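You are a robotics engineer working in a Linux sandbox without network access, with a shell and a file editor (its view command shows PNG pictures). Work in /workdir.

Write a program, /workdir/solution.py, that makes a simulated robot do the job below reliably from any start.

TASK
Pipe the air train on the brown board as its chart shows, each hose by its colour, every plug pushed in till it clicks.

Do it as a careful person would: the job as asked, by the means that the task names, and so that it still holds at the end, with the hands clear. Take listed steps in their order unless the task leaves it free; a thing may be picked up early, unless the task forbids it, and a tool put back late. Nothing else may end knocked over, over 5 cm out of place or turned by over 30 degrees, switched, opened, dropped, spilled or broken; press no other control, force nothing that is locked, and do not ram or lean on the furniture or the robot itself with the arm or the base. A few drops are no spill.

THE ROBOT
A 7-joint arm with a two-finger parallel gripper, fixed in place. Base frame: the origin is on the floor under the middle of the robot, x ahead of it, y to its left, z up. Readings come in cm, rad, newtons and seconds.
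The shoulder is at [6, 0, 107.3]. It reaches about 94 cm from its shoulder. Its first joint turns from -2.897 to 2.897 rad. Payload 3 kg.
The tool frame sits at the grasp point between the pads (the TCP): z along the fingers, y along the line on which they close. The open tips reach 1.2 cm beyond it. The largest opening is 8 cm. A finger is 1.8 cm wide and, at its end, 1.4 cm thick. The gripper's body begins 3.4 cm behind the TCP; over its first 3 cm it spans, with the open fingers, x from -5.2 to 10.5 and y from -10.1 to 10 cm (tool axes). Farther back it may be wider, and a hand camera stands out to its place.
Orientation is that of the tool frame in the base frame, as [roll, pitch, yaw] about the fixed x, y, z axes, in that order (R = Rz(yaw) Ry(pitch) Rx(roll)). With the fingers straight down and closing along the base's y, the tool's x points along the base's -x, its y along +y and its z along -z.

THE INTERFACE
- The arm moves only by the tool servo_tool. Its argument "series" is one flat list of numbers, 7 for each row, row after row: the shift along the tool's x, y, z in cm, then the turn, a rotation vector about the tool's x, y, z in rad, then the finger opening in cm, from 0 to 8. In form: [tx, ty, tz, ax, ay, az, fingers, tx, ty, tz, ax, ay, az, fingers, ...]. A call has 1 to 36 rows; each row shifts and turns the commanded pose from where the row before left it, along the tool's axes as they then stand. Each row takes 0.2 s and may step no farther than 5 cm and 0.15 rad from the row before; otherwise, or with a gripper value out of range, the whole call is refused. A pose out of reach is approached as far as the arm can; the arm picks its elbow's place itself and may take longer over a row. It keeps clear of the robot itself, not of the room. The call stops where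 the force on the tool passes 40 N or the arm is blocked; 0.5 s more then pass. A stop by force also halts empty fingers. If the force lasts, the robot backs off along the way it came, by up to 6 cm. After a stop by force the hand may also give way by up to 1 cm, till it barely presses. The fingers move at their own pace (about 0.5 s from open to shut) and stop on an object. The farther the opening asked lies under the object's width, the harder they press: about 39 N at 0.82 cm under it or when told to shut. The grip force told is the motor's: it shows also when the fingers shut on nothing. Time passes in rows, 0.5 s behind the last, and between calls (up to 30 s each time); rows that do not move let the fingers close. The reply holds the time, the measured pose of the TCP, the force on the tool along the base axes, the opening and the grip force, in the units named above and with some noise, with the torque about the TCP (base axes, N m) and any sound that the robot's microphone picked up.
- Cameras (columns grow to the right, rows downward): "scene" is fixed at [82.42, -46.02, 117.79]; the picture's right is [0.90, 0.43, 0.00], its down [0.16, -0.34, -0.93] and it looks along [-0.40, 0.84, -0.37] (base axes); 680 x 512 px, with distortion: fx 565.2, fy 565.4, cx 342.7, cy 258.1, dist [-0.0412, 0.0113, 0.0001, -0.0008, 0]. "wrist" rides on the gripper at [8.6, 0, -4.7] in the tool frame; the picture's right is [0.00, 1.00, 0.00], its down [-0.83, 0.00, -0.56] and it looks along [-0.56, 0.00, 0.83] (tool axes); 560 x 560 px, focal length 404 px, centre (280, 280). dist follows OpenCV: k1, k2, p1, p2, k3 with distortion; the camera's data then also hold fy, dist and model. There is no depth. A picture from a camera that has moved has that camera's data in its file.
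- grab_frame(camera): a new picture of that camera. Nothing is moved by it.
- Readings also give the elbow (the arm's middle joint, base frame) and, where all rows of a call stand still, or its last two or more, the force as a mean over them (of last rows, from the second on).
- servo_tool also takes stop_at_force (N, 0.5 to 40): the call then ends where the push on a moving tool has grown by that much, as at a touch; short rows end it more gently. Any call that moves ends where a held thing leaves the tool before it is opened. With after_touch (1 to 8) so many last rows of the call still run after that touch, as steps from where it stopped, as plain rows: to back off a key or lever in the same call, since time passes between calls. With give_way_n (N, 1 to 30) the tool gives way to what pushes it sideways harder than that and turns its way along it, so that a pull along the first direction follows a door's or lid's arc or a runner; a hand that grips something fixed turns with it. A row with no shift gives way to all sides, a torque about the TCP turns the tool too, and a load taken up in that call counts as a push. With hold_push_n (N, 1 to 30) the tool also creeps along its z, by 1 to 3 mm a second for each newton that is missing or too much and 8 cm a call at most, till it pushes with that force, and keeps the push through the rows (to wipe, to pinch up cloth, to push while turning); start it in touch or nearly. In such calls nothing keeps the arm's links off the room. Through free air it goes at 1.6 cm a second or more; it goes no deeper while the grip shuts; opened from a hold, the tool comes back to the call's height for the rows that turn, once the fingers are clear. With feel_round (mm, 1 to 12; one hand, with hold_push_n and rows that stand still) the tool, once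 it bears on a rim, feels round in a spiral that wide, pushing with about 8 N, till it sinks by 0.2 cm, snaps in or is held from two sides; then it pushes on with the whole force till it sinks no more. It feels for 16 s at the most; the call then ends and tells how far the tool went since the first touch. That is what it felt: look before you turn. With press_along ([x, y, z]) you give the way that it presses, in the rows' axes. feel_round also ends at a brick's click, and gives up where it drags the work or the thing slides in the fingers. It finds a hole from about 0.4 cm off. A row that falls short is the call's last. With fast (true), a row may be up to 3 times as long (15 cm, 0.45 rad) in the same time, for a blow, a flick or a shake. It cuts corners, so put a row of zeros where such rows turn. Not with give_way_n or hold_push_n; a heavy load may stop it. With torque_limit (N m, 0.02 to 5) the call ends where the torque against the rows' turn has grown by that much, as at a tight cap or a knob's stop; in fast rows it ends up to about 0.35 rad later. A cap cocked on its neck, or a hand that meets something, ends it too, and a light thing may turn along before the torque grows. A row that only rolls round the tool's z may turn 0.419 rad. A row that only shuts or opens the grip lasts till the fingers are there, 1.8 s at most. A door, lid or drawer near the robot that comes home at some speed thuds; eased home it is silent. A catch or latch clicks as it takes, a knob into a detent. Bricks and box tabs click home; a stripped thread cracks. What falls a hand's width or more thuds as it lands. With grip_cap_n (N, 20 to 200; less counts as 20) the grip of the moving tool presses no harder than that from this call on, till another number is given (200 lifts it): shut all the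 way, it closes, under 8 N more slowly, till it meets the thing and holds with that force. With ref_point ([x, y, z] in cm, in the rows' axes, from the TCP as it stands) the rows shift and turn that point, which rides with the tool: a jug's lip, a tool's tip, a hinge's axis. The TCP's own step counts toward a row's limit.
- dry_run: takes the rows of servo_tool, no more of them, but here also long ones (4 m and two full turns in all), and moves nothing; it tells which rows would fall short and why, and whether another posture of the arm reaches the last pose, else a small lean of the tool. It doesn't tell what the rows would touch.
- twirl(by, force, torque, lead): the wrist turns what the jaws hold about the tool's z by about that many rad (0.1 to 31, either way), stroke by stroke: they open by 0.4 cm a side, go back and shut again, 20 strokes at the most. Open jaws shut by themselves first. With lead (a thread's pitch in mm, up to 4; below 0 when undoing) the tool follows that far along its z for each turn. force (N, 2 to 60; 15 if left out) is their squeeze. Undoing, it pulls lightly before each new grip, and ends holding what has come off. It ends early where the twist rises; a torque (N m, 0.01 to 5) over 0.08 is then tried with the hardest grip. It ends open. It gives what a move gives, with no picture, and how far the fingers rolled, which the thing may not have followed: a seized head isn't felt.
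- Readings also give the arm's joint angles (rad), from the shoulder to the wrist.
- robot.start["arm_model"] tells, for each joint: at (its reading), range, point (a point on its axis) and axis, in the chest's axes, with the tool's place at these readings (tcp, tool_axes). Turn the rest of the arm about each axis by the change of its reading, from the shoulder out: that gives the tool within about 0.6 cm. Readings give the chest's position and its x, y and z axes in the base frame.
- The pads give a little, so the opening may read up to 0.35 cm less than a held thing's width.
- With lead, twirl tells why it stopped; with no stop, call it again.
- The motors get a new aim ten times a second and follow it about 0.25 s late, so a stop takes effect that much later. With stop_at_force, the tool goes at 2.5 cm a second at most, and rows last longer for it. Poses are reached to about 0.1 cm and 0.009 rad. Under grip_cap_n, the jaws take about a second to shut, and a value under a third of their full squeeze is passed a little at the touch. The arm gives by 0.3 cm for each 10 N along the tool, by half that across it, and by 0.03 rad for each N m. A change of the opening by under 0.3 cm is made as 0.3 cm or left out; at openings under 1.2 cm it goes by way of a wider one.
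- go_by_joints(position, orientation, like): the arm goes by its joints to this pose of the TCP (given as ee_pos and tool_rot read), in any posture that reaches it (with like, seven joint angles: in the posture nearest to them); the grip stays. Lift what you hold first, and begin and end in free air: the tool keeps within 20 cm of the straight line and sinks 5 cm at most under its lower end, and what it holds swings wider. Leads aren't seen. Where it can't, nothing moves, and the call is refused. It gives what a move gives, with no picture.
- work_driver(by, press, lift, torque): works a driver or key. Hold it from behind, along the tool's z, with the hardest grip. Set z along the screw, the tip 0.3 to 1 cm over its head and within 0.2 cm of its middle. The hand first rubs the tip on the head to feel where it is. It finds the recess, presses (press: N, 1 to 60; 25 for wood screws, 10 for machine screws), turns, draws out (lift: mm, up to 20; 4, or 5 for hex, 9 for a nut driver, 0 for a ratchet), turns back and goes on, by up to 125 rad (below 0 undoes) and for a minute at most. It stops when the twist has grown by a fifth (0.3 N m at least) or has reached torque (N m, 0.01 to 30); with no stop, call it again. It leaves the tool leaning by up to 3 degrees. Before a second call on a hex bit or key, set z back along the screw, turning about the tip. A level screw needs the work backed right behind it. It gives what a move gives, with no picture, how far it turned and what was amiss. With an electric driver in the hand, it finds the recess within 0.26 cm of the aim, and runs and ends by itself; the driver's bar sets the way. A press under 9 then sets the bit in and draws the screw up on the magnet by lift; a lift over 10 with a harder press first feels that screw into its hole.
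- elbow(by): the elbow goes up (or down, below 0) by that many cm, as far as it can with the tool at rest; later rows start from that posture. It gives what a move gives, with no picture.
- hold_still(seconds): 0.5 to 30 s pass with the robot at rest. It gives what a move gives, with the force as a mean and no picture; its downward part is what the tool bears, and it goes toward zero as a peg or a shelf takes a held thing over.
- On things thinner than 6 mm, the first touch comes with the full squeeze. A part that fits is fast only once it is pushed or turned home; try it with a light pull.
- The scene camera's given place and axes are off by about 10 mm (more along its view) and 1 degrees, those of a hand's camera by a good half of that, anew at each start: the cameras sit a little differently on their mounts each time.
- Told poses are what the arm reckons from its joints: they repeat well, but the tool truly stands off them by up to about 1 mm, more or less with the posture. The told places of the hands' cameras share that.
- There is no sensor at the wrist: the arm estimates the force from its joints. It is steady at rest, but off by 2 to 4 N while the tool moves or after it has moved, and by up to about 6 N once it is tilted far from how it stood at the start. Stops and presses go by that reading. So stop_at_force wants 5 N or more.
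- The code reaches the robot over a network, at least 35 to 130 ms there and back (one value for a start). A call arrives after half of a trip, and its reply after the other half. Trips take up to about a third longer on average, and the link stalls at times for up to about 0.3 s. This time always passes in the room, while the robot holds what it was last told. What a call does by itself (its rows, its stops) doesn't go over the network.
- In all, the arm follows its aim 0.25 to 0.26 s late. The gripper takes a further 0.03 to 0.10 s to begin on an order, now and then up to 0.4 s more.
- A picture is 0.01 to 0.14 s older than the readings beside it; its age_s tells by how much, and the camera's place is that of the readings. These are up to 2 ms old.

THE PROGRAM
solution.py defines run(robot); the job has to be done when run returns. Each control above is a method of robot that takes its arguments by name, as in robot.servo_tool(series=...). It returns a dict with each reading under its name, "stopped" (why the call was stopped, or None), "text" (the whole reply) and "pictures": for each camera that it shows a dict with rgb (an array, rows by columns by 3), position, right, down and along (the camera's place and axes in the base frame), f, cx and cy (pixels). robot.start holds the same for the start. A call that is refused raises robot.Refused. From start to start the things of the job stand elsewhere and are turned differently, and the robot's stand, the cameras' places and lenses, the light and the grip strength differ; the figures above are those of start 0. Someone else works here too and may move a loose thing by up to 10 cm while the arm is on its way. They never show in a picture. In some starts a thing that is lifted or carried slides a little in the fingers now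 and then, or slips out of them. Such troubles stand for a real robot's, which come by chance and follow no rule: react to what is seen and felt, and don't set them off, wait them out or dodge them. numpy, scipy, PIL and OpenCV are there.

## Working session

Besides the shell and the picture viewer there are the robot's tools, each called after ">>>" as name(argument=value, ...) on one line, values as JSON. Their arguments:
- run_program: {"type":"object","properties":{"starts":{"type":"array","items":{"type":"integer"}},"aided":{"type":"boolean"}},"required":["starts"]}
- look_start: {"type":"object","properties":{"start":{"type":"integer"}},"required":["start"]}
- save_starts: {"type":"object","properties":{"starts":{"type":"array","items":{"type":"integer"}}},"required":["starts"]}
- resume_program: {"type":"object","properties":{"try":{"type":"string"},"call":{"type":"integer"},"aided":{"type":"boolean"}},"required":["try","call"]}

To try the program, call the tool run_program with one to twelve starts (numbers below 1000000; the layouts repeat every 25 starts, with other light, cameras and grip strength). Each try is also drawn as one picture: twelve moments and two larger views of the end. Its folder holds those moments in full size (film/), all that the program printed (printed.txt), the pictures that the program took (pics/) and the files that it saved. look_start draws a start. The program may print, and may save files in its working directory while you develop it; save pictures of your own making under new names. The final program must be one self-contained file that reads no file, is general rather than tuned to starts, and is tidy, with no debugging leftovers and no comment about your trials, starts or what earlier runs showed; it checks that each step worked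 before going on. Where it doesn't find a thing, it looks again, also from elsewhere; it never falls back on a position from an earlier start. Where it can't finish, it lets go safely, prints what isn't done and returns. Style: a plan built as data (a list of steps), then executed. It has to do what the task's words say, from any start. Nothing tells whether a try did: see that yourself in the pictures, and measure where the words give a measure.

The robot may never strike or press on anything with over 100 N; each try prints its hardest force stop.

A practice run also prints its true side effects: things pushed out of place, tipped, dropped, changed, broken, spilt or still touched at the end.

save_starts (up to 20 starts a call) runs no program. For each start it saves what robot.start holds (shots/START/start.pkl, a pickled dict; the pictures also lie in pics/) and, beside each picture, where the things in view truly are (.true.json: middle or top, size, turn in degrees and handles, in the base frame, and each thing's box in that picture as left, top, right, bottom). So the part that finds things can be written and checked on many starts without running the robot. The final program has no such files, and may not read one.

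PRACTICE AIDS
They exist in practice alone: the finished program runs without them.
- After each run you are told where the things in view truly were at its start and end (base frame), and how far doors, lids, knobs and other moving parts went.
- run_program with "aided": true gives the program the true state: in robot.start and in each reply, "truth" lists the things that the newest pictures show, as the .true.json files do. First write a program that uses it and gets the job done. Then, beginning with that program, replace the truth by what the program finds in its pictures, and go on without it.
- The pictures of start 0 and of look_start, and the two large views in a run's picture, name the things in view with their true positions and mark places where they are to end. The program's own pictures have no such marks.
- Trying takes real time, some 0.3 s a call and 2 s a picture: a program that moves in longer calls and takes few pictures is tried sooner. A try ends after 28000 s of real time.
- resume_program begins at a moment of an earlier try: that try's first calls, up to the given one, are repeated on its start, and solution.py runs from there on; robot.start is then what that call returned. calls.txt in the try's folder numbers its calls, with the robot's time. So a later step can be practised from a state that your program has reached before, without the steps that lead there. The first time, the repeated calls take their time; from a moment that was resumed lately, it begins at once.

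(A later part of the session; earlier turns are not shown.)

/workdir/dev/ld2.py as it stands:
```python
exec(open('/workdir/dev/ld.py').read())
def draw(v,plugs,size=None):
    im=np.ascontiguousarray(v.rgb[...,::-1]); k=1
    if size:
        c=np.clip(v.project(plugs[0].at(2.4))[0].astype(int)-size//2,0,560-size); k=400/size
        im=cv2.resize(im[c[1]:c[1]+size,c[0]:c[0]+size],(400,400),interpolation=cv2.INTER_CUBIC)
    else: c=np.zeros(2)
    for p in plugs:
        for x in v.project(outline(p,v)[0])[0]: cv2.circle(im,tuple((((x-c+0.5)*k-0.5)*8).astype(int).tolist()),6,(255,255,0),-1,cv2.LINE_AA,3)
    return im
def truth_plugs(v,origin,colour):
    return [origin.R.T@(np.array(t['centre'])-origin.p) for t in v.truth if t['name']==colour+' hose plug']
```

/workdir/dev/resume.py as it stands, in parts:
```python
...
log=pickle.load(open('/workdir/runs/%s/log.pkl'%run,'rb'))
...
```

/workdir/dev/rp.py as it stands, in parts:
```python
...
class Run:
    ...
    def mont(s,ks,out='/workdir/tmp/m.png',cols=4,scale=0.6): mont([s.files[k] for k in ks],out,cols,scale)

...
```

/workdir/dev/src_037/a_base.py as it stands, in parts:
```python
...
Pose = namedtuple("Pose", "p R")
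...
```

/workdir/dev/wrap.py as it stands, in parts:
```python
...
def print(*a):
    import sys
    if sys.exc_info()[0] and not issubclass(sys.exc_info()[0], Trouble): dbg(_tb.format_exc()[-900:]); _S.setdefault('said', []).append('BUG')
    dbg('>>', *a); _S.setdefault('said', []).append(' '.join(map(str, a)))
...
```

```bash
cd /workdir; cat tmp/k14.py; echo ------; cat tmp/k15.py; echo -----; cat runs/037_start217/dbg.txt | cut -c1-230 | grep -v refused | grep -n -i "red\|!" | head -50
```

```text
exec(open('/workdir/dev/rp.py').read())
import sys
part=int(sys.argv[1])
runs=[d for d in sorted(glob.glob('/workdir/runs/028_*')+glob.glob('/workdir/runs/03[0257]_*')) if os.path.exists(d+'/log.pkl')][part::2]
out=[]
for d in runs:
    R=Run(d); n=len(R.log['views'])
    if 'all nine' not in open(d+'/dbg.txt').read()[-60:]: continue
    for g in range(5):
        views=[R.view(k) for k in range(n-15+3*g,n-12+3*g)]; aim=np.mean([v.camera.p[0]+v.camera.R[0,2]*30 for v in views[:1]])
        c=min(CHART,key=lambda c:abs(np.mean([SOCKETS[s][0] for s in CHART[c]])-aim))
        for s in CHART[c]:
            for v in views:
                if not v.sight(seat(s).at(np.array([1.8, 4.5])))[2].all(): continue
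                to=unit((v.camera.p-SOCKETS[s])*[1,1,0]); side=np.cross(UP,to)
                a=np.linspace(-0.5,0.5,7); h=np.arange(-0.8,1.51,0.025)
                pts=SOCKETS[s]+0.74*(np.cos(a)[:,None]*to+np.sin(a)[:,None]*side)+h[:,None,None]*UP
                uv=v.project(pts)[0]
                rgb=np.stack([sample(v.balanced[...,k],uv) for k in range(3)],-1)
                out.append(dict(run=os.path.basename(d),c=c,s=s,k=v.index,rgb=rgb,paint=sample(v.paint(c),uv),slope=np.degrees(np.arcsin(unit(v.camera.p-SOCKETS[s])[2])),dist=np.linalg.norm(v.camera.p-SOCKETS[s])))
pickle.dump(out,open(f'/workdir/tmp/k14_{part}.pkl','wb'))
------
import pickle,numpy as np,cv2
np.set_printoptions(precision=2,suppress=True,linewidth=200)
o=pickle.load(open('/workdir/tmp/k14_0.pkl','rb'))+pickle.load(open('/workdir/tmp/k14_1.pkl','rb'))
h=np.arange(-0.8,1.51,0.025); rows=[]
for c in ['red','yellow','green','blue','black']:
    x=[e for e in o if e['c']==c]; x.sort(key=lambda e:(e['run']=='037_start217',e['run'],e['s']))
    im=np.stack([np.median(e['rgb'],1) for e in x],1)[::-1]
    im=cv2.resize(np.clip(im*170,0,255).astype(np.uint8)[...,::-1],(1400,len(h)*2),interpolation=cv2.INTER_NEAREST)
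    im[(len(h)-1-32)*2,::6]=255; rows.append(im)
    foot=np.array([h[np.flatnonzero(np.median(e['paint'],1)[:len(h)-20]<0.5).max(initial=0)] for e in x])
    g={}
    for e,f in zip(x,foot): g.setdefault((e['run'],e['s']),[]).append(f)
    m={k:np.median(v) for k,v in g.items()}
    print(c,np.percentile(foot,[0,5,50,95,100]),'per plug',np.percentile(list(m.values()),[0,5,50,95,100]),[(k,np.array(g[k])) for k in sorted(m,key=m.get)[-2:]], np.percentile([e['slope'] for e in x],[0,50,100]))
cv2.imwrite('/workdir/tmp/m.png',np.vstack(rows))
-----
2:[  78 #65 v17] survey {'red': [(True, 38), (True, 38)], 'yellow': [(True, 38), (True, 38)], 'green': [(True, 38), (True, 38)], 'blue': [(True, 38), (True, 38)], 'black': [(True, 38)]} set()
3:[ 102 #75 v20] located red [17, 18, 19] (([9.6, -9.5, 0.6], [0.91, -0.41, -0.04]), 38, [-8.1, -8.8]) (([6.8, -13.4, 0.7], [0.9, -0.43, -0.03]), 38, [1.4, -4.5]) err [0.1, 0.1]
5:[ 145 #101 v21]    ! servo_tool [] stopped in row 5: the force on the tool passed its limit at 40 N (the readings are from after the stop); the c [-2.6, -4.5, 3.0] w 1.36
6:[ 166 #114 v24] located red [21, 22, 23] (([47.6, -15.7, 0.8], [-0.97, 0.26, -0.04]), 38, [-8.5, -10.1]) (([50.7, -7.6, 0.7], [-0.86, 0.52, -0.02]), 38, [2.1, -4.1]) err [0.2, 0.2]
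9:[ 227 #144 v28] >> red plug clicked into FOAM IN
10:[ 252 #159 v31] located red [28, 29, 30] (([20.2, -5.1, 4.5], [0.07, 0.07, -0.99]), 38, np.False_) err [0.2]
12:[ 284 #173 v31]    ! servo_tool ['heard: pop']  [-0.7, -2.5, 0.9] w 1.43
14:[ 316 #189 v33] >> red plug clicked into FOAM IN
15:[ 332 #201 v35]    ! go_by_joints ['heard: thud']  [-2.2, 1.2, 2.5] w 7.99
16:[ 362 #219 v39]    ! go_by_joints ['heard: thud']  [0.0, -1.0, -1.1] w 7.99
17:[ 450 #266 v51] located red [48, 49, 50] (([30.9, -15.8, 2.8], [-0.44, 0.22, -0.87]), 38, np.False_) err [0.8] truth [[25.8, -0.1, 12.2], [31.2, -16.2, 2.2]]
19:[ 467 #272 v52] >> pipe the red hose: the red plug is no longer where it was
20:[ 517 #300 v58] located red [55, 56, 57] (([38.3, -9.8, 1.3], [0.34, 0.82, -0.46]), 38, [8.5, -12.0]) err [1.5] truth [[25.8, -0.1, 12.2], [37.4, -10.8, 2.0]]
22:[ 534 #306 v59] >> pipe the red hose: the red plug is no longer where it was
23:[ 630 #356 v68] located red [65, 66, 67] (([30.5, -10.3, 2.7], [-0.44, 0.26, -0.86]), 38, np.False_) err [0.6] truth [[25.8, -0.1, 12.3], [30.9, -10.0, 2.3]]
27:[ 682 #384 v72] >> red plug clicked into FLOW OUT
```

```bash
cd /workdir; cut -c1-260 runs/037_start217/dbg.txt | grep -v refused | head -32; cat > tmp/k16.py <<'EOF'
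exec(open('/workdir/dev/rp.py').read())
R=Run('037_start217')
last=None
for k,x in enumerate(R.log['views']):
    o=Pose(*x['origin'])
    for t in x['truth'] or []:
        if t['name']=='red hose plug':
            p=o.R.T@(np.array(t['centre'])-o.p)
            if abs(p[0]-25.8)<0.5 and p[2]>10:
                s=(t['centre'],{k:v for k,v in t.items() if k not in('name','centre','box')})
                if s!=last: print(k,p,s)
                last=s
EOF
python tmp/k16.py; sed -n 185,205p runs/037_start217/calls.txt | cut -c1-200
```

```text
[  40 #35 v9] board [28.26 50.5  74.13] shoulder [ 20.01 -51.43  33.18] mount [0.01 0.24 0.41]
[  78 #65 v17] survey {'red': [(True, 38), (True, 38)], 'yellow': [(True, 38), (True, 38)], 'green': [(True, 38), (True, 38)], 'blue': [(True, 38), (True, 38)], 'black': [(True, 38)]} set()
[ 102 #75 v20] located red [17, 18, 19] (([9.6, -9.5, 0.6], [0.91, -0.41, -0.04]), 38, [-8.1, -8.8]) (([6.8, -13.4, 0.7], [0.9, -0.43, -0.03]), 38, [1.4, -4.5]) err [0.1, 0.1]
[ 102 #75 v20]  MOVE arc -3.3 [10.42 -9.88  0.61] z [-0.55  0.53 -0.64] by [36.05 -5.11  0.49] turn -155 top 35 23s
[ 145 #101 v21]    ! servo_tool [] stopped in row 5: the force on the tool passed its limit at 40 N (the readings are from after the stop); the c [-2.6, -4.5, 3.0] w 1.36
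[ 166 #114 v24] located red [21, 22, 23] (([47.6, -15.7, 0.8], [-0.97, 0.26, -0.04]), 38, [-8.5, -10.1]) (([50.7, -7.6, 0.7], [-0.86, 0.52, -0.02]), 38, [2.1, -4.1]) err [0.2, 0.2]
[ 166 #114 v24]  pick [ 47.62 -15.71   0.78] way [ 0.04 -0.01 -1.  ] skew 0 slant 45 3.4 room 1.5 hose 0.93 FOAM IN 50 [ -8.5    0.   -10.12] 1s
[ 224 #143 v28]   into FOAM IN depths [0.22 0.84 1.4 ] off [-0.04 -0.03]
[ 227 #144 v28] >> red plug clicked into FOAM IN
[ 252 #159 v31] located red [28, 29, 30] (([20.2, -5.1, 4.5], [0.07, 0.07, -0.99]), 38, np.False_) err [0.2]
[ 252 #159 v31]  RESEAT [20.23 -5.12  4.53] ('FOAM IN', array([0.5 , 0.87, 0.  ]), array([-2.26, -7.22, -7.57]), 'FOAM IN', '20', array([25.75, -7.57,  4.53])) 3s
[ 284 #173 v31]    ! servo_tool ['heard: pop']  [-0.7, -2.5, 0.9] w 1.43
[ 314 #188 v33]   into FOAM IN depths [0.14 0.49 1.41] off [ 0.02 -0.14]
[ 316 #189 v33] >> red plug clicked into FOAM IN
[ 332 #201 v35]    ! go_by_joints ['heard: thud']  [-2.2, 1.2, 2.5] w 7.99
[ 362 #219 v39]    ! go_by_joints ['heard: thud']  [0.0, -1.0, -1.1] w 7.99
[ 450 #266 v51] located red [48, 49, 50] (([30.9, -15.8, 2.8], [-0.44, 0.22, -0.87]), 38, np.False_) err [0.8] truth [[25.8, -0.1, 12.2], [31.2, -16.2, 2.2]]
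[ 450 #266 v51]  pick [ 30.86 -15.8    2.76] way [0.28 0.96 0.09] skew 0 slant 45 3.4 room 1.3 hose 1.42 FLOW OUT -10  1s
[ 467 #272 v52] >> pipe the red hose: the red plug is no longer where it was
[ 517 #300 v58] located red [55, 56, 57] (([38.3, -9.8, 1.3], [0.34, 0.82, -0.46]), 38, [8.5, -12.0]) err [1.5] truth [[25.8, -0.1, 12.2], [37.4, -10.8, 2.0]]
[ 517 #300 v58]  pick [38.29 -9.79  1.34] way [-0.61 -0.18 -0.77] skew 0 slant 45 3.4 room 0.7 hose -0.04 FLOW OUT 0  1s
[ 534 #306 v59] >> pipe the red hose: the red plug is no longer where it was
[ 630 #356 v68] located red [65, 66, 67] (([30.5, -10.3, 2.7], [-0.44, 0.26, -0.86]), 38, np.False_) err [0.6] truth [[25.8, -0.1, 12.3], [30.9, -10.0, 2.3]]
[ 630 #356 v68]  pick [ 30.53 -10.27   2.66] way [0.12 0.97 0.23] skew -8 slant 59 3.4 room 0.6 hose 0.50 FLOW OUT 10  1s
[ 663 #375 v71]    held change [-0.1  -0.43  0.52] th 58.9>53.6 (53.6) sharp 38 w 1.32
[ 679 #383 v72]   into FLOW OUT depths [0.48 1.4 ] off [ 0.03 -0.01]
[ 682 #384 v72] >> red plug clicked into FLOW OUT
[ 700 #396 v75] located yellow [72, 73, 74] (([24.6, -15.5, 0.8], [-1.0, -0.09, -0.03]), 38, [-4.9, -7.7]) (([24.6, -9.5, 0.7], [-1.0, 0.01, -0.02]), 38, [4.8, -8.0]) err [0.3, 0.2]
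[ 700 #396 v75]  pick [ 24.56 -15.47   0.76] way [ 0.03  0.   -1.  ] skew 0 slant 45 3.4 room 1.3 hose 0.87 FOAM OUT 50 [-4.89  0.   -7.72] 1s
[ 759 #428 v79]   into FOAM OUT depths [0.2  0.84 1.43] off [ 0.03 -0.08]
[ 762 #429 v79] >> yellow plug clicked into FOAM OUT
[ 784 #443 v82] located yellow [79, 80, 81] (([26.4, -3.4, 5.3], [0.05, 0.1, -0.99]), 38, np.False_) err [0.1]
26 [25.7  -8.36 15.87] ([40.5, 26.4, 90.0], {'size': [1.5, 1.5, 4.8], 'yaw': 94.0, 'tilt': 3, 'foot_top_z': [87.5, 92.4]})
27 [25.63  0.05 14.67] ([46.4, 32.4, 88.8], {'size': [1.5, 1.5, 4.8], 'yaw': 94.0, 'tilt': 2, 'foot_top_z': [86.4, 91.3]})
28 [25.7  -0.02 11.97] ([46.4, 32.3, 86.1], {'size': [1.5, 1.5, 4.8], 'yaw': 94.0, 'tilt': 2, 'foot_top_z': [83.7, 88.5]})
29 [25.7  -0.02 11.97] ([46.4, 32.3, 86.1], {'size': [1.5, 1.5, 4.8], 'yaw': 94.0, 'tilt': 1, 'foot_top_z': [83.7, 88.5]})
31 [25.77 -8.43 15.87] ([40.5, 26.3, 90.0], {'size': [1.5, 1.5, 4.8], 'yaw': 154.0, 'tilt': 1, 'foot_top_z': [87.6, 92.4]})
32 [25.63  0.05 14.67] ([46.4, 32.4, 88.8], {'size': [1.5, 1.5, 4.8], 'yaw': 155.0, 'tilt': 1, 'foot_top_z': [86.4, 91.2]})
33 [25.7  -0.16 12.07] ([46.3, 32.2, 86.2], {'size': [1.5, 1.5, 4.8], 'yaw': 151.0, 'tilt': 2, 'foot_top_z': [83.7, 88.6]})
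34 [25.7  -0.16 12.07] ([46.3, 32.2, 86.2], {'size': [1.5, 1.5, 4.8], 'yaw': 151.0, 'tilt': 1, 'foot_top_z': [83.7, 88.6]})
35 [25.7  -0.16 12.07] ([46.3, 32.2, 86.2], {'size': [1.5, 1.5, 4.8], 'yaw': 150.0, 'tilt': 2, 'foot_top_z': [83.7, 88.6]})
38 [25.84 -0.3  12.07] ([46.3, 32.0, 86.2], {'size': [1.5, 1.5, 4.8], 'yaw': 150.0, 'tilt': 11, 'foot_top_z': [83.7, 88.7]})
39 [25.77 -0.09 12.17] ([46.4, 32.2, 86.3], {'size': [1.5, 1.5, 4.8], 'yaw': 152.0, 'tilt': 2, 'foot_top_z': [83.9, 88.7]})
53 [25.77 -0.09 12.17] ([46.4, 32.2, 86.3], {'size': [1.5, 1.5, 4.8], 'yaw': 152.0, 'tilt': 1, 'foot_top_z': [83.9, 88.7]})
61 [25.7  -0.16 12.17] ([46.3, 32.2, 86.3], {'size': [1.5, 1.5, 4.8], 'yaw': 150.0, 'tilt': 2, 'foot_top_z': [83.9, 88.7]})
64 [25.84 -0.3  12.17] ([46.3, 32.0, 86.3], {'size': [1.5, 1.5, 4.8], 'yaw': 150.0, 'tilt': 9, 'foot_top_z': [83.8, 88.8]})
65 [25.77 -0.09 12.27] ([46.4, 32.2, 86.4], {'size': [1.5, 1.5, 4.8], 'yaw': 152.0, 'tilt': 2, 'foot_top_z': [84.0, 88.8]})
68 [25.77 -0.09 12.27] ([46.4, 32.2, 86.4], {'size': [1.5, 1.5, 4.8], 'yaw': 152.0, 'tilt': 1, 'foot_top_z': [84.0, 88.8]})
70 [25.63 -0.09 12.27] ([46.3, 32.3, 86.4], {'size': [1.5, 1.5, 4.8], 'yaw': 144.0, 'tilt': 4, 'foot_top_z': [84.0, 88.8]})
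71 [25.63 -0.09 12.27] ([46.3, 32.3, 86.4], {'size': [1.5, 1.5, 4.8], 'yaw': 137.0, 'tilt': 2, 'foot_top_z': [84.0, 88.8]})
72 [25.63 -0.09 12.27] ([46.3, 32.3, 86.4], {'size': [1.5, 1.5, 4.8], 'yaw': 133.0, 'tilt': 2, 'foot_top_z': [84.0, 88.8]})
85 [25.7  -0.02 12.27] ([46.4, 32.3, 86.4], {'size': [1.5, 1.5, 4.8], 'yaw': 130.0, 'tilt': 3, 'foot_top_z': [84.0, 88.8]})
86 [25.7  -0.02 12.27] ([46.4, 32.3, 86.4], {'size': [1.5, 1.5, 4.8], 'yaw': 129.0, 'tilt': 2, 'foot_top_z': [84.0, 88.8]})
99 [25.63  0.05 12.27] ([46.4, 32.4, 86.4], {'size': [1.5, 1.5, 4.8], 'yaw': 124.0, 'tilt': 3, 'foot_top_z': [83.9, 88.9]})
100 [25.7  -0.02 12.27] ([46.4, 32.3, 86.4], {'size': [1.5, 1.5, 4.8], 'yaw': 120.0, 'tilt': 3, 'foot_top_z': [84.0, 88.8]})
105 [25.7  -0.02 12.27] ([46.4, 32.3, 86.4], {'size': [1.5, 1.5, 4.8], 'yaw': 120.0, 'tilt': 2, 'foot_top_z': [84.0, 88.8]})
106 [25.63  0.05 12.27] ([46.4, 32.4, 86.4], {'size': [1.5, 1.5, 4.8], 'yaw': 117.0, 'tilt': 4, 'foot_top_z': [83.9, 88.9]})
107 [25.7  -0.02 12.27] ([46.4, 32.3, 86.4], {'size': [1.5, 1.5, 4.8], 'yaw': 114.0, 'tilt': 3, 'foot_top_z': [84.0, 88.8]})
115 [25.7  -0.02 12.27] ([46.4, 32.3, 86.4], {'size': [1.5, 1.5, 4.8], 'yaw': 113.0, 'tilt': 2, 'foot_top_z': [84.0, 88.8]})
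117 [25.7  -0.02 12.27] ([46.4, 32.3, 86.4], {'size': [1.5, 1.5, 4.8], 'yaw': 112.0, 'tilt': 2, 'foot_top_z': [84.0, 88.8]})
185 308.2 s servo_tool
186 310.1 s servo_tool
187 312.1 s servo_tool
188 313.8 s servo_tool
189 316.0 s servo_tool
190 317.4 s servo_tool
191 319.0 s go_by_joints
192 320.4 s go_by_joints
193 322.6 s go_by_joints
194 324.0 s hold_still
195 324.4 s grab_frame
196 326.2 s go_by_joints
197 327.8 s hold_still
198 328.1 s grab_frame
199 330.4 s go_by_joints
200 332.5 s go_by_joints
201 334.9 s go_by_joints
202 336.8 s go_by_joints
203 338.8 s go_by_joints
204 340.8 s go_by_joints
205 342.2 s hold_still
```

```bash
cd /workdir; cat runs/*/dbg.txt | grep -o "! [a-z_]* \[[^]]*heard[^]]*\]" | sort | uniq -c | sort -rn; for f in runs/02[4-9]*/dbg.txt runs/03*/dbg.txt; do n=$(grep -c "heard: thud" $f); r=$(grep -c RESEAT $f); t=$(grep -c ">> pipe\|>> check" $f); p=$(grep -c "pop" $f); [ "$n$r$t$p" != 0000 ] && echo "$f thud $n reseat $r trouble $t pop $p"; done; ls -d runs/02[4-9]*/dbg.txt runs/03*/dbg.txt | wc -l
```

```text
     93 ! servo_tool ['heard: pop']
     11 ! go_by_joints ['heard: thud']
      6 ! servo_tool ['heard: thud']
      2 ! go_by_joints ['heard: pop']
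      1 ! servo_tool ['heard: thud, thud, thud']
      1 ! servo_tool ['heard: snap']
      1 ! go_by_joints ['heard: thud, thud, thud']
      1 ! go_by_joints ['heard: thud, thud']
runs/024_start11/dbg.txt thud 4 reseat 0 trouble 32 pop 9
runs/024_start13/dbg.txt thud 1 reseat 0 trouble 1 pop 0
runs/024_start14/dbg.txt thud 0 reseat 0 trouble 8 pop 1
runs/024_start7/dbg.txt thud 0 reseat 0 trouble 1 pop 0
runs/024_start8/dbg.txt thud 0 reseat 0 trouble 8 pop 2
runs/024_start9/dbg.txt thud 0 reseat 0 trouble 1 pop 0
runs/026_start0/dbg.txt thud 0 reseat 1 trouble 2 pop 1
runs/026_start14/dbg.txt thud 0 reseat 1 trouble 0 pop 1
runs/026_start4/dbg.txt thud 0 reseat 3 trouble 1 pop 3
runs/027_start10/dbg.txt thud 0 reseat 1 trouble 1 pop 1
runs/027_start11/dbg.txt thud 0 reseat 1 trouble 0 pop 1
runs/027_start31/dbg.txt thud 0 reseat 0 trouble 3 pop 0
runs/027_start32/dbg.txt thud 0 reseat 13 trouble 2 pop 13
runs/028_start25/dbg.txt thud 1 reseat 1 trouble 0 pop 1
runs/028_start29/dbg.txt thud 0 reseat 0 trouble 2 pop 0
runs/028_start35/dbg.txt thud 0 reseat 4 trouble 1 pop 5
runs/028_start36/dbg.txt thud 0 reseat 9 trouble 4 pop 9
runs/028_start37/dbg.txt thud 1 reseat 0 trouble 2 pop 1
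runs/028_start39/dbg.txt thud 0 reseat 1 trouble 0 pop 1
runs/028_start56/dbg.txt thud 0 reseat 1 trouble 0 pop 1
runs/029_start50/dbg.txt thud 2 reseat 0 trouble 5 pop 0
runs/029_start54/dbg.txt thud 2 reseat 0 trouble 5 pop 0
runs/029_start60/dbg.txt thud 0 reseat 19 trouble 10 pop 11
runs/030_start104/dbg.txt thud 0 reseat 1 trouble 1 pop 1
runs/030_start106/dbg.txt thud 0 reseat 0 trouble 3 pop 0
runs/030_start107/dbg.txt thud 0 reseat 0 trouble 1 pop 0
runs/030_start110/dbg.txt thud 0 reseat 1 trouble 1 pop 1
runs/030_start111/dbg.txt thud 0 reseat 1 trouble 1 pop 1
runs/030_start114/dbg.txt thud 0 reseat 1 trouble 3 pop 1
runs/032_start21/dbg.txt thud 0 reseat 4 trouble 1 pop 3
runs/032_start22/dbg.txt thud 0 reseat 0 trouble 14 pop 0
runs/032_start24/dbg.txt thud 0 reseat 2 trouble 24 pop 2
runs/035_start22/dbg.txt thud 0 reseat 2 trouble 1 pop 1
runs/035_start46/dbg.txt thud 1 reseat 2 trouble 1 pop 2
runs/037_start206/dbg.txt thud 0 reseat 1 trouble 2 pop 1
runs/037_start210/dbg.txt thud 0 reseat 1 trouble 0 pop 1
runs/037_start212/dbg.txt thud 0 reseat 2 trouble 0 pop 2
runs/037_start214/dbg.txt thud 0 reseat 2 trouble 0 pop 2
runs/037_start217/dbg.txt thud 2 reseat 1 trouble 2 pop 1
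runs/037_start219/dbg.txt thud 0 reseat 8 trouble 1 pop 8
69
```

```bash
cd /workdir; ls dev; ls dev/*resum* tmp/*resum* 2>/dev/null; tail -5 runs/037_start217/calls.txt; cut -c1-260 runs/037_start219/dbg.txt | grep -v refused | head -90
```

```text
base0.py
build.sh
c1.py
e1.py
e10.py
e2.py
e3.py
e4.py
e5.py
e6.py
e7.py
e8.py
e9.py
exp.sh
final_031.py
final_036.py
k1.py
kin0.py
ld.py
ld2.py
mont.py
moves.sh
resume.py
rp.py
show.sh
src
src_016
src_018
src_020
src_022
src_024
src_026
src_027
src_028
src_030
src_031
src_036
src_037
t1.py
t2.py
t3.py
t4.py
t5.py
t6.py
t7.py
t8.py
v1.py
v2.py
v3.py
v4.py
vis0.py
wrap.py
x1.py
dev/resume.py
770 1385.9 s grab_frame
771 1388.5 s go_by_joints
772 1390.7 s go_by_joints
773 1393.0 s go_by_joints
774 1395.3 s go_by_joints
[  32 #29 v9] board [65.66  0.89 74.05] shoulder [  0.87 -59.66  33.26] mount [ 0.04  0.09 -0.63]
[  62 #54 v17] survey {'red': [(True, 38), (True, 38)], 'yellow': [(True, 38), (True, 38)], 'green': [(True, 38), (True, 38)], 'blue': [(True, 38), (True, 38)], 'black': [(True, 38)]} {('blue', 'green')}
[  78 #65 v20] located red [17, 18, 19] (([8.8, -15.4, 0.8], [0.97, -0.23, -0.02]), 38, [5.9, -6.6]) (([10.7, -10.9, 0.7], [0.97, -0.23, -0.01]), 38, [-6.2, -5.8]) err [0.2, 0.2]
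[  78 #65 v20]  pick [  8.76 -15.37   0.76] way [ 0.01  0.11 -0.99] skew 0 slant 45 3.4 room 0.7 hose 0.93 FLOW OUT -50 [ 5.93  0.   -6.6 ] 1s
[ 135 #93 v24]   into FLOW OUT depths [0.43 1.4 ] off [0.01 0.03]
[ 137 #94 v24] >> red plug clicked into FLOW OUT
[ 164 #111 v27] located red [24, 25, 26] (([7.6, -3.6, 3.9], [-0.12, 0.2, -0.97]), 18, np.False_) err [0.3]
[ 164 #111 v27]  pick [ 7.61 -3.57  3.87] way [0.13 0.97 0.18] skew -16 slant 54 3.4 room 0.7 hose 0.18 FOAM IN 0  1s
[ 216 #141 v31]   into FOAM IN depths [0.19 0.71 1.39] off [-0.07 -0.02]
[ 218 #142 v31] >> red plug clicked into FOAM IN
[ 234 #153 v34] located yellow [31, 32, 33] (([19.6, -8.9, 0.9], [-0.99, -0.09, -0.04]), 38, [5.3, -6.0]) (([19.3, -13.7, 0.8], [-0.99, -0.1, -0.04]), 38, [-6.3, -6.1]) err [0.3, 0.3]
[ 234 #153 v34]  pick [ 19.33 -13.71   0.82] way [ 0.03  0.11 -0.99] skew 8 slant 45 3.4 room 0.9 hose 1.15 FOAM OUT 50 [-6.33  0.   -6.15] 2s
[ 283 #179 v37]    held change [-0.07  0.02  0.02] th 44.7>47.2 (48.4) sharp 37 w 1.4
[ 299 #188 v38]   into FOAM OUT depths [0.19 0.78 1.41] off [-0.01 -0.04]
[ 302 #189 v38] >> yellow plug clicked into FOAM OUT
[ 317 #200 v41] located yellow [38, 39, 40] (([25.1, -3.4, 6.1], [0.17, 0.19, -0.97]), 38, np.False_) err [0.2]
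[ 317 #200 v41]  pick [25.12 -3.42  6.11] way [-0.03  0.98  0.19] skew 0 slant 45 3.4 room 0.2 hose 0.33 TRAP IN 10  0s
[ 354 #224 v45]   into TRAP IN depths [0.41 1.41] off [-0.02 -0.  ]
[ 356 #225 v45] >> yellow plug clicked into TRAP IN
[ 372 #236 v48] located green [45, 46, 47] (([61.8, -14.2, 0.8], [0.77, -0.63, 0.11]), 38, [4.5, -4.3]) (([59.3, -15.3, 0.8], [0.35, -0.94, -0.04]), 38, [-2.7, -4.0]) err [0.2, 0.2]
[ 372 #236 v48]  MOVE arc 9 [52.89 -6.64  0.32] z [ 0.  0. -1.] by [-41.69  -8.36   0.78] turn 41 top 35 9s
[ 435 #266 v52] located green [49, 50, 51] (([22.3, -13.3, 0.8], [0.98, -0.2, 0.05]), 38, [-4.9, -6.4]) (([23.0, -15.9, 0.8], [1.0, -0.03, 0.05]), 38, [5.8, -5.5]) err [0.1, 0.2]
[ 435 #266 v52]  MOVE arc 2 [ 18.43 -15.56   0.32] z [ 0.  0. -1.] by [13.95 -1.51 -0.  ] turn 0 top 5 6s
[ 482 #289 v56] located green [53, 54, 55] (([37.0, -17.5, 0.9], [1.0, -0.02, 0.04]), 38, [7.1, -5.7]) (([35.4, -10.6, 0.9], [0.99, 0.14, 0.04]), 38, [-7.4, -7.2]) err [0.3, 0.2]
[ 482 #289 v56]  pick [ 37.03 -17.47   0.88] way [ 0.04 -0.   -1.  ] skew 0 slant 45 3.4 room 1.0 hose 0.38 METER IN 0 [ 7.1   0.   -5.66] 1s
[ 542 #319 v60]   into METER IN depths [0.44 0.98 1.04 1.54] off [0.13 0.06]
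[ 544 #320 v60] >> green plug clicked into METER IN
[ 557 #330 v63] located green [60, 61, 62] (([42.3, 0.0, 3.9], [-0.25, -0.03, -0.97]), 20, np.False_) err [0.2]
[ 557 #330 v63]  RESEAT [42.34  0.01  3.88] ('METER IN', array([-0.34,  0.94,  0.  ]), array([ 5.68, -2.05, -6.22]), 'METER IN', '0', array([41.98, -2.05,  3.88])) 1s
[ 569 #336 v63]    ! servo_tool ['heard: pop']  [0.7, 1.2, 0.2] w 1.46
[ 594 #350 v65]   into METER IN depths [0.42 1.44] off [ 0.03 -0.  ]
[ 596 #351 v65] >> green plug clicked into METER IN
[ 609 #361 v68] located green [65, 66, 67] (([42.3, -1.6, 3.7], [-0.24, 0.04, -0.97]), 38, np.False_) err [0.1]
[ 609 #361 v68]  RESEAT [42.27 -1.64  3.69] ('METER IN', array([-0.77,  0.64,  0.  ]), array([ 2.58, -5.63, -6.41]), 'METER IN', '0', array([38.88, -5.63,  3.69])) 1s
[ 624 #368 v68]    ! servo_tool ['heard: pop']  [-0.7, 1.0, -0.7] w 1.48
[ 649 #382 v70]   into METER IN depths [0.45 1.42] off [ 0.04 -0.03]
[ 652 #383 v70] >> green plug clicked into METER IN
[ 665 #393 v73] located green [70, 71, 72] (([38.8, -5.8, 3.7], [-0.12, 0.21, -0.97]), 17, np.False_) err [0.2]
[ 665 #393 v73]  pick [38.81 -5.79  3.7 ] way [0.36 0.92 0.15] skew -24 slant 54 3.4 room 0.8 hose 0.52 TRAP OUT 0  1s
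[ 697 #413 v76]    held change [-0.16  0.31  0.34] th 53.7>61.2 (61.2) sharp 38 w 1.38
[ 719 #424 v77]   into TRAP OUT depths [-0.11 -0.11  0.72  0.72  1.29] off [-0.   -0.21]
[ 722 #425 v77] >> green plug clicked into TRAP OUT
[ 741 #438 v80] located blue [77, 78, 79] (([45.4, -7.4, 0.8], [-0.61, -0.79, 0.01]), 38, [5.1, -6.6]) (([46.1, -9.4, 0.7], [-0.76, -0.65, -0.01]), 38, [-5.8, -5.0]) err [0.3, 0.2]
[ 741 #438 v80]  MOVE arc 3 [50.09 -6.1   0.32] z [ 0.  0. -1.] by [-17.29  -8.9    0.78] turn -40 top 35 3s
[ 796 #468 v84] located blue [81, 82, 83] (([28.9, -17.0, 0.7], [-0.89, -0.47, 0.0]), 38, [3.7, -5.1]) (([27.5, -15.0, 0.9], [-0.99, 0.0, -0.14]), 38, [-4.4, -4.2]) err [0.2, 0.1]
[ 796 #468 v84]  pick [ 27.54 -15.01   0.88] way [ 0.13 -0.21 -0.97] skew 16 slant 54 3.4 room 0.7 hose 0.65 DRYER OUT 40 [-4.41  0.   -4.17] 2s
[ 842 #488 v87]    held change [-0.07  0.1  -0.35] th 54.1>51.4 (50.2) sharp 35 w 1.38
[ 871 #500 v88]   into DRYER OUT depths [0.08 0.36 0.73 0.79 1.03 1.39] off [-0.06 -0.03]
[ 873 #501 v88] >> blue plug clicked into DRYER OUT
[ 917 #526 v94] located blue [91, 92, 93] (([22.3, -2.3, 10.5], [0.15, -0.63, -0.76]), 38, np.False_) err [0.3]
[ 917 #526 v94]  RESEAT [ 8.74 -2.47  7.93] ('DRYER OUT', array([0.77, 0.64, 0.  ]), array([-0.46, -4.39, -4.17]), 'DRYER OUT', '0', array([11.94, -4.39,  7.93])) 2s
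[ 940 #537 v94]    ! servo_tool ['heard: pop']  [-1.4, 0.3, 3.4] w 1.36
[ 953 #543 v95]    held change [ 0.12  0.06 -0.29] th 45.2>38.0 (38.0) sharp 35 w 1.36
[ 968 #551 v96]   into DRYER OUT depths [0.42 1.35] off [-0.02  0.01]
[ 970 #552 v96] >> blue plug clicked into DRYER OUT
[1002 #573 v102] located blue [99, 100, 101] (([22.8, -1.7, 10.5], [0.34, -0.51, -0.79]), 38, np.False_) err [0.2]
[1002 #573 v102]  RESEAT [11.94 -4.39  7.93] ('DRYER OUT', array([0.17, 0.98, 0.  ]), array([ 0.31, -4.4 , -4.17]), 'FLOW IN', '0', array([ 0.31, -4.4 ,  6.43])) 1s
[1026 #584 v102]    ! servo_tool ['heard: pop']  [-0.2, -0.1, 1.4] w 1.39
[1051 #598 v104]   into FLOW IN depths [0.48 1.39] off [0.02 0.02]
[1053 #599 v104] >> blue plug clicked into FLOW IN
[1171 #669 v122] located blue [119, 120, 121] (None, 64, None) err [] truth [[0.1, -0.1, 10.5], [23.0, 0.1, 10.2]]
[1171 #669 v122]  RESEAT [ 0.31 -4.4   6.43] ('FLOW IN', array([0., 1., 0.]), array([ 0.31, -4.4 , -4.17]), 'FLOW IN', '0', array([ 0.31, -4.4 ,  6.43])) 1s
[1192 #679 v122]    ! servo_tool ['heard: pop']  [-1.1, 0.9, 1.6] w 1.39
[1216 #693 v124]   into FLOW IN depths [0.43 1.37] off [0.01 0.04]
[1218 #694 v124] >> blue plug clicked into FLOW IN
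[1330 #762 v142] located blue [139, 140, 141] (None, 61, None) err [] truth [[0.1, -0.1, 10.5], [23.0, 0.1, 10.2]]
[1330 #762 v142]  RESEAT [ 0.31 -4.4   6.43] ('FLOW IN', array([0., 1., 0.]), array([ 0.31, -4.4 , -4.17]), 'DRYER OUT', '0', array([12.71, -4.4 ,  7.93])) 1s
[1352 #772 v142]    ! servo_tool ['heard: pop']  [0.3, -1.6, 1.0] w 1.4
[1378 #786 v144]   into DRYER OUT depths [0.36 1.36] off [0.   0.01]
[1380 #787 v144] >> blue plug clicked into DRYER OUT
[1380 #787 v144] >> pipe the blue hose: its second plug stays out of the hand's reach
[1491 #855 v162] located blue [159, 160, 161] (None, 54, None) err [] truth [[12.5, -0.1, 12.0], [19.5, 7.1, 2.8]]
[1491 #855 v162]  RESEAT [12.71 -4.4   7.93] ('DRYER OUT', array([0.64, 0.77, 0.  ]), array([ 3.06, -3.17, -4.17]), 'FLOW IN', '0', array([ 3.06, -3.17,  6.43])) 1s
[1517 #867 v162]    ! servo_tool ['heard: pop']  [0.1, -0.3, 0.6] w 1.4
[1548 #883 v164]   into FLOW IN depths [0.43 0.96 1.02 1.47] off [0.02 0.04]
[1550 #884 v164] >> blue plug clicked into FLOW IN
[1641 #942 v179] located blue [176, 177, 178] (([25.3, 1.3, 14.1], [0.91, 0.41, -0.08]), 38, [8.5, -5.9]) err [0.1]
[1641 #942 v179]  RESEAT [ 3.06 -3.17  6.43] ('FLOW IN', array([0., 1., 0.]), array([ 3.06, -3.17, -4.17]), 'FLOW IN', '0', array([ 3.06, -3.17,  6.43])) 1s
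[1659 #951 v179]    ! servo_tool ['heard: pop']  [0.1, 0.2, 1.2] w 1.39
[1683 #965 v181]   into FLOW IN depths [0.37 1.37] off [-0.01  0.07]
[1685 #966 v181] >> blue plug clicked into FLOW IN
[1775 #1024 v196] located blue [193, 194, 195] (([23.7, 0.2, 14.2], [0.94, 0.32, 0.06]), 38, [8.5, -4.0]) err [0.2]
[1775 #1024 v196]  pick [23.69  0.18 14.17] way [-0.11  0.49 -0.86] skew 0 slant 45 3.4 room 0.8 hose 1.14 DRYER OUT 0  4s
[1816 #1049 v199]    held change [ 0.13  0.1  -0.11] th 45.2>43.6 (41.9) sharp 35 w 1.39
[1830 #1057 v200]   into DRYER OUT depths [0.38 1.39] off [ 0.   -0.06]
[1832 #1058 v200] >> blue plug clicked into DRYER OUT
[1847 #1070 v203] located black [200, 201, 202] (([-25.2, -8.8, 0.8], [-0.08, -1.0, 0.01]), 38, [8.5, -7.5]) err [0.2]
[1847 #1070 v203]  pick [-25.23  -8.79   0.79] way [ 0.1  -0.02 -0.99] skew 0 slant 45 3.4 room 1.2 hose 0.70 DRYER IN 0  0s
[1895 #1100 v207]   into DRYER IN depths [0.41 0.96 1.52] off [-0.03 -0.09]
[1897 #1101 v207] >> black plug clicked into DRYER IN
```

```bash
cd /workdir; cat dev/resume.py; cat > tmp/k17.py <<'EOF'
exec(open('/workdir/dev/rp.py').read())
R=Run('037_start219')
for k in range(81,106):
    x=R.log['views'][k]; o=Pose(*x['origin'])
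    print(k,np.array(x['tool'][0]).round(1),[(o.R.T@(np.array(t['centre'])-o.p)).round(1).tolist() for t in x['truth'] or [] if t['name']=='blue hose plug'])
R.mont([81,84,85,86,87,88,89,90,91,92,93,94],cols=4,scale=0.62)
EOF
python tmp/k17.py
```

```text
# usage: python dev/resume.py RUN V0 [experiment.py]  -> solution.py that resumes at the 'locate' whose first view is V0
import sys,pickle,base64,glob
run,v0=sys.argv[1],int(sys.argv[2])
log=pickle.load(open('/workdir/runs/%s/log.pkl'%run,'rb'))
ev=[e for e in log['events'] if e[0]=='locate' and e[2]['v']==v0][0]
st=ev[2]
src=''.join(open(f).read() for f in sorted(glob.glob('/workdir/dev/src/[a-z]_*.py')))
stub='''
import pickle as _p, base64 as _b
_ST=_p.loads(_b.b64decode(%r))
def resumed(robot):
    st=_ST; j=Job(robot); j.arm.work_in(Pose(*st['origin'])); j.seated=set(st['seated']); j.hanging.update(st['hanging']); j.awkward.update(st.get('awkward2',{})); j.tried.update(st.get('tried',{})); j.arm.arches={'black':PUMP_OUTLET+[[-1,0,3],[-3,0,4]],**st['arches']}; j.under=st['under']
    j.ends={c:[End(p and Plug(*p),l) for p,l in es] for c,es in st['ends'].items()}
    j.arm.mount=Pose(*st['mount']); j.arm.opening=st['opening']; j.arm.camera_offsets=[Pose(*x) for x in st['offsets']]; _S['arm']=j.arm
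    return j
def run(robot):
    job=resumed(robot); order=job.order()
    execute(job,[*(Step(f"pipe the {c} hose",Job.pipe,(c,),5) for c in order),*(Step(f"check the {c} hose",Job.inspect,(c,),3) for c in order),Step("park",Job.park,(),2)])
    print('left',[s for c in CHART for s in job.free_sockets(c)])
'''%base64.b64encode(pickle.dumps(st))
exp=open(sys.argv[3]).read() if len(sys.argv)>3 else ''
open('/workdir/solution.py','w').write(src+stub+exp+open('/workdir/dev/wrap.py').read())
print('resume try',run,'call',st['n'],'colour',ev[1])
81 [ 35.5 -17.6  25.5] [[27.6, -15.1, 0.8], [29.0, -17.1, 0.7]]
82 [ 30.2 -20.   24.3] [[27.6, -15.1, 0.8], [29.0, -17.1, 0.7]]
83 [ 40.7 -20.   24.3] [[27.6, -15.1, 0.8], [29.0, -17.1, 0.7]]
84 [ 27.5 -13.4   7.9] [[27.6, -15.1, 0.8], [29.0, -17.1, 0.7]]
85 [ 28.3 -14.7   2.2] [[27.9, -14.9, 0.8], [28.9, -17.6, 0.7]]
86 [13.2 -9.4 17. ] [[12.4, -8.5, 16.2], [20.0, -3.1, 10.2]]
87 [13.2 -1.  15.3] [[12.4, -0.1, 14.6], [21.4, -2.4, 10.3]]
88 [  8.8 -18.1  21.7] [[12.6, -0.1, 12.1], [22.4, -2.5, 10.3]]
89 [  1.8 -16.4  21.7] [[12.6, -0.1, 12.1], [22.4, -2.5, 10.3]]
90 [ 15.6 -16.4  21.8] [[12.6, -0.1, 12.1], [22.4, -2.5, 10.3]]
91 [ 18.2 -18.1  21.7] [[12.6, -0.1, 12.1], [22.4, -2.5, 10.3]]
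92 [ 11.3 -16.4  21.7] [[12.6, -0.1, 12.1], [22.4, -2.5, 10.3]]
93 [ 25.1 -16.4  21.7] [[12.6, -0.1, 12.1], [22.4, -2.5, 10.3]]
94 [12.4 -9.6 17.1] [[12.4, -8.5, 16.0], [22.6, -2.5, 10.3]]
95 [12.6 -1.3 15.5] [[12.6, -0.1, 14.6], [22.9, -1.8, 10.3]]
96 [ 11.9 -18.2  21.7] [[12.6, -0.1, 12.0], [22.9, -1.8, 10.3]]
97 [  5.1 -16.4  21.8] [[12.6, -0.1, 12.0], [22.9, -1.8, 10.3]]
98 [ 18.9 -16.4  21.8] [[12.6, -0.1, 12.0], [22.9, -1.8, 10.3]]
99 [ 18.2 -18.1  21.7] [[12.6, -0.1, 12.0], [22.9, -1.8, 10.3]]
100 [ 11.3 -16.4  21.7] [[12.6, -0.1, 12.0], [22.9, -1.8, 10.3]]
101 [ 25.1 -16.4  21.7] [[12.6, -0.1, 12.0], [22.9, -1.8, 10.3]]
102 [ 0.  -9.3 15.5] [[-0.0, -8.6, 14.4], [23.0, 0.1, 10.2]]
103 [ 0.1 -0.9 14.2] [[0.1, -0.1, 13.1], [23.0, 0.1, 10.2]]
104 [  0.3 -18.2  20.2] [[0.1, -0.1, 10.5], [23.0, 0.1, 10.2]]
105 [ -6.6 -16.5  20.2] [[0.1, -0.1, 10.5], [23.0, 0.1, 10.2]]
```

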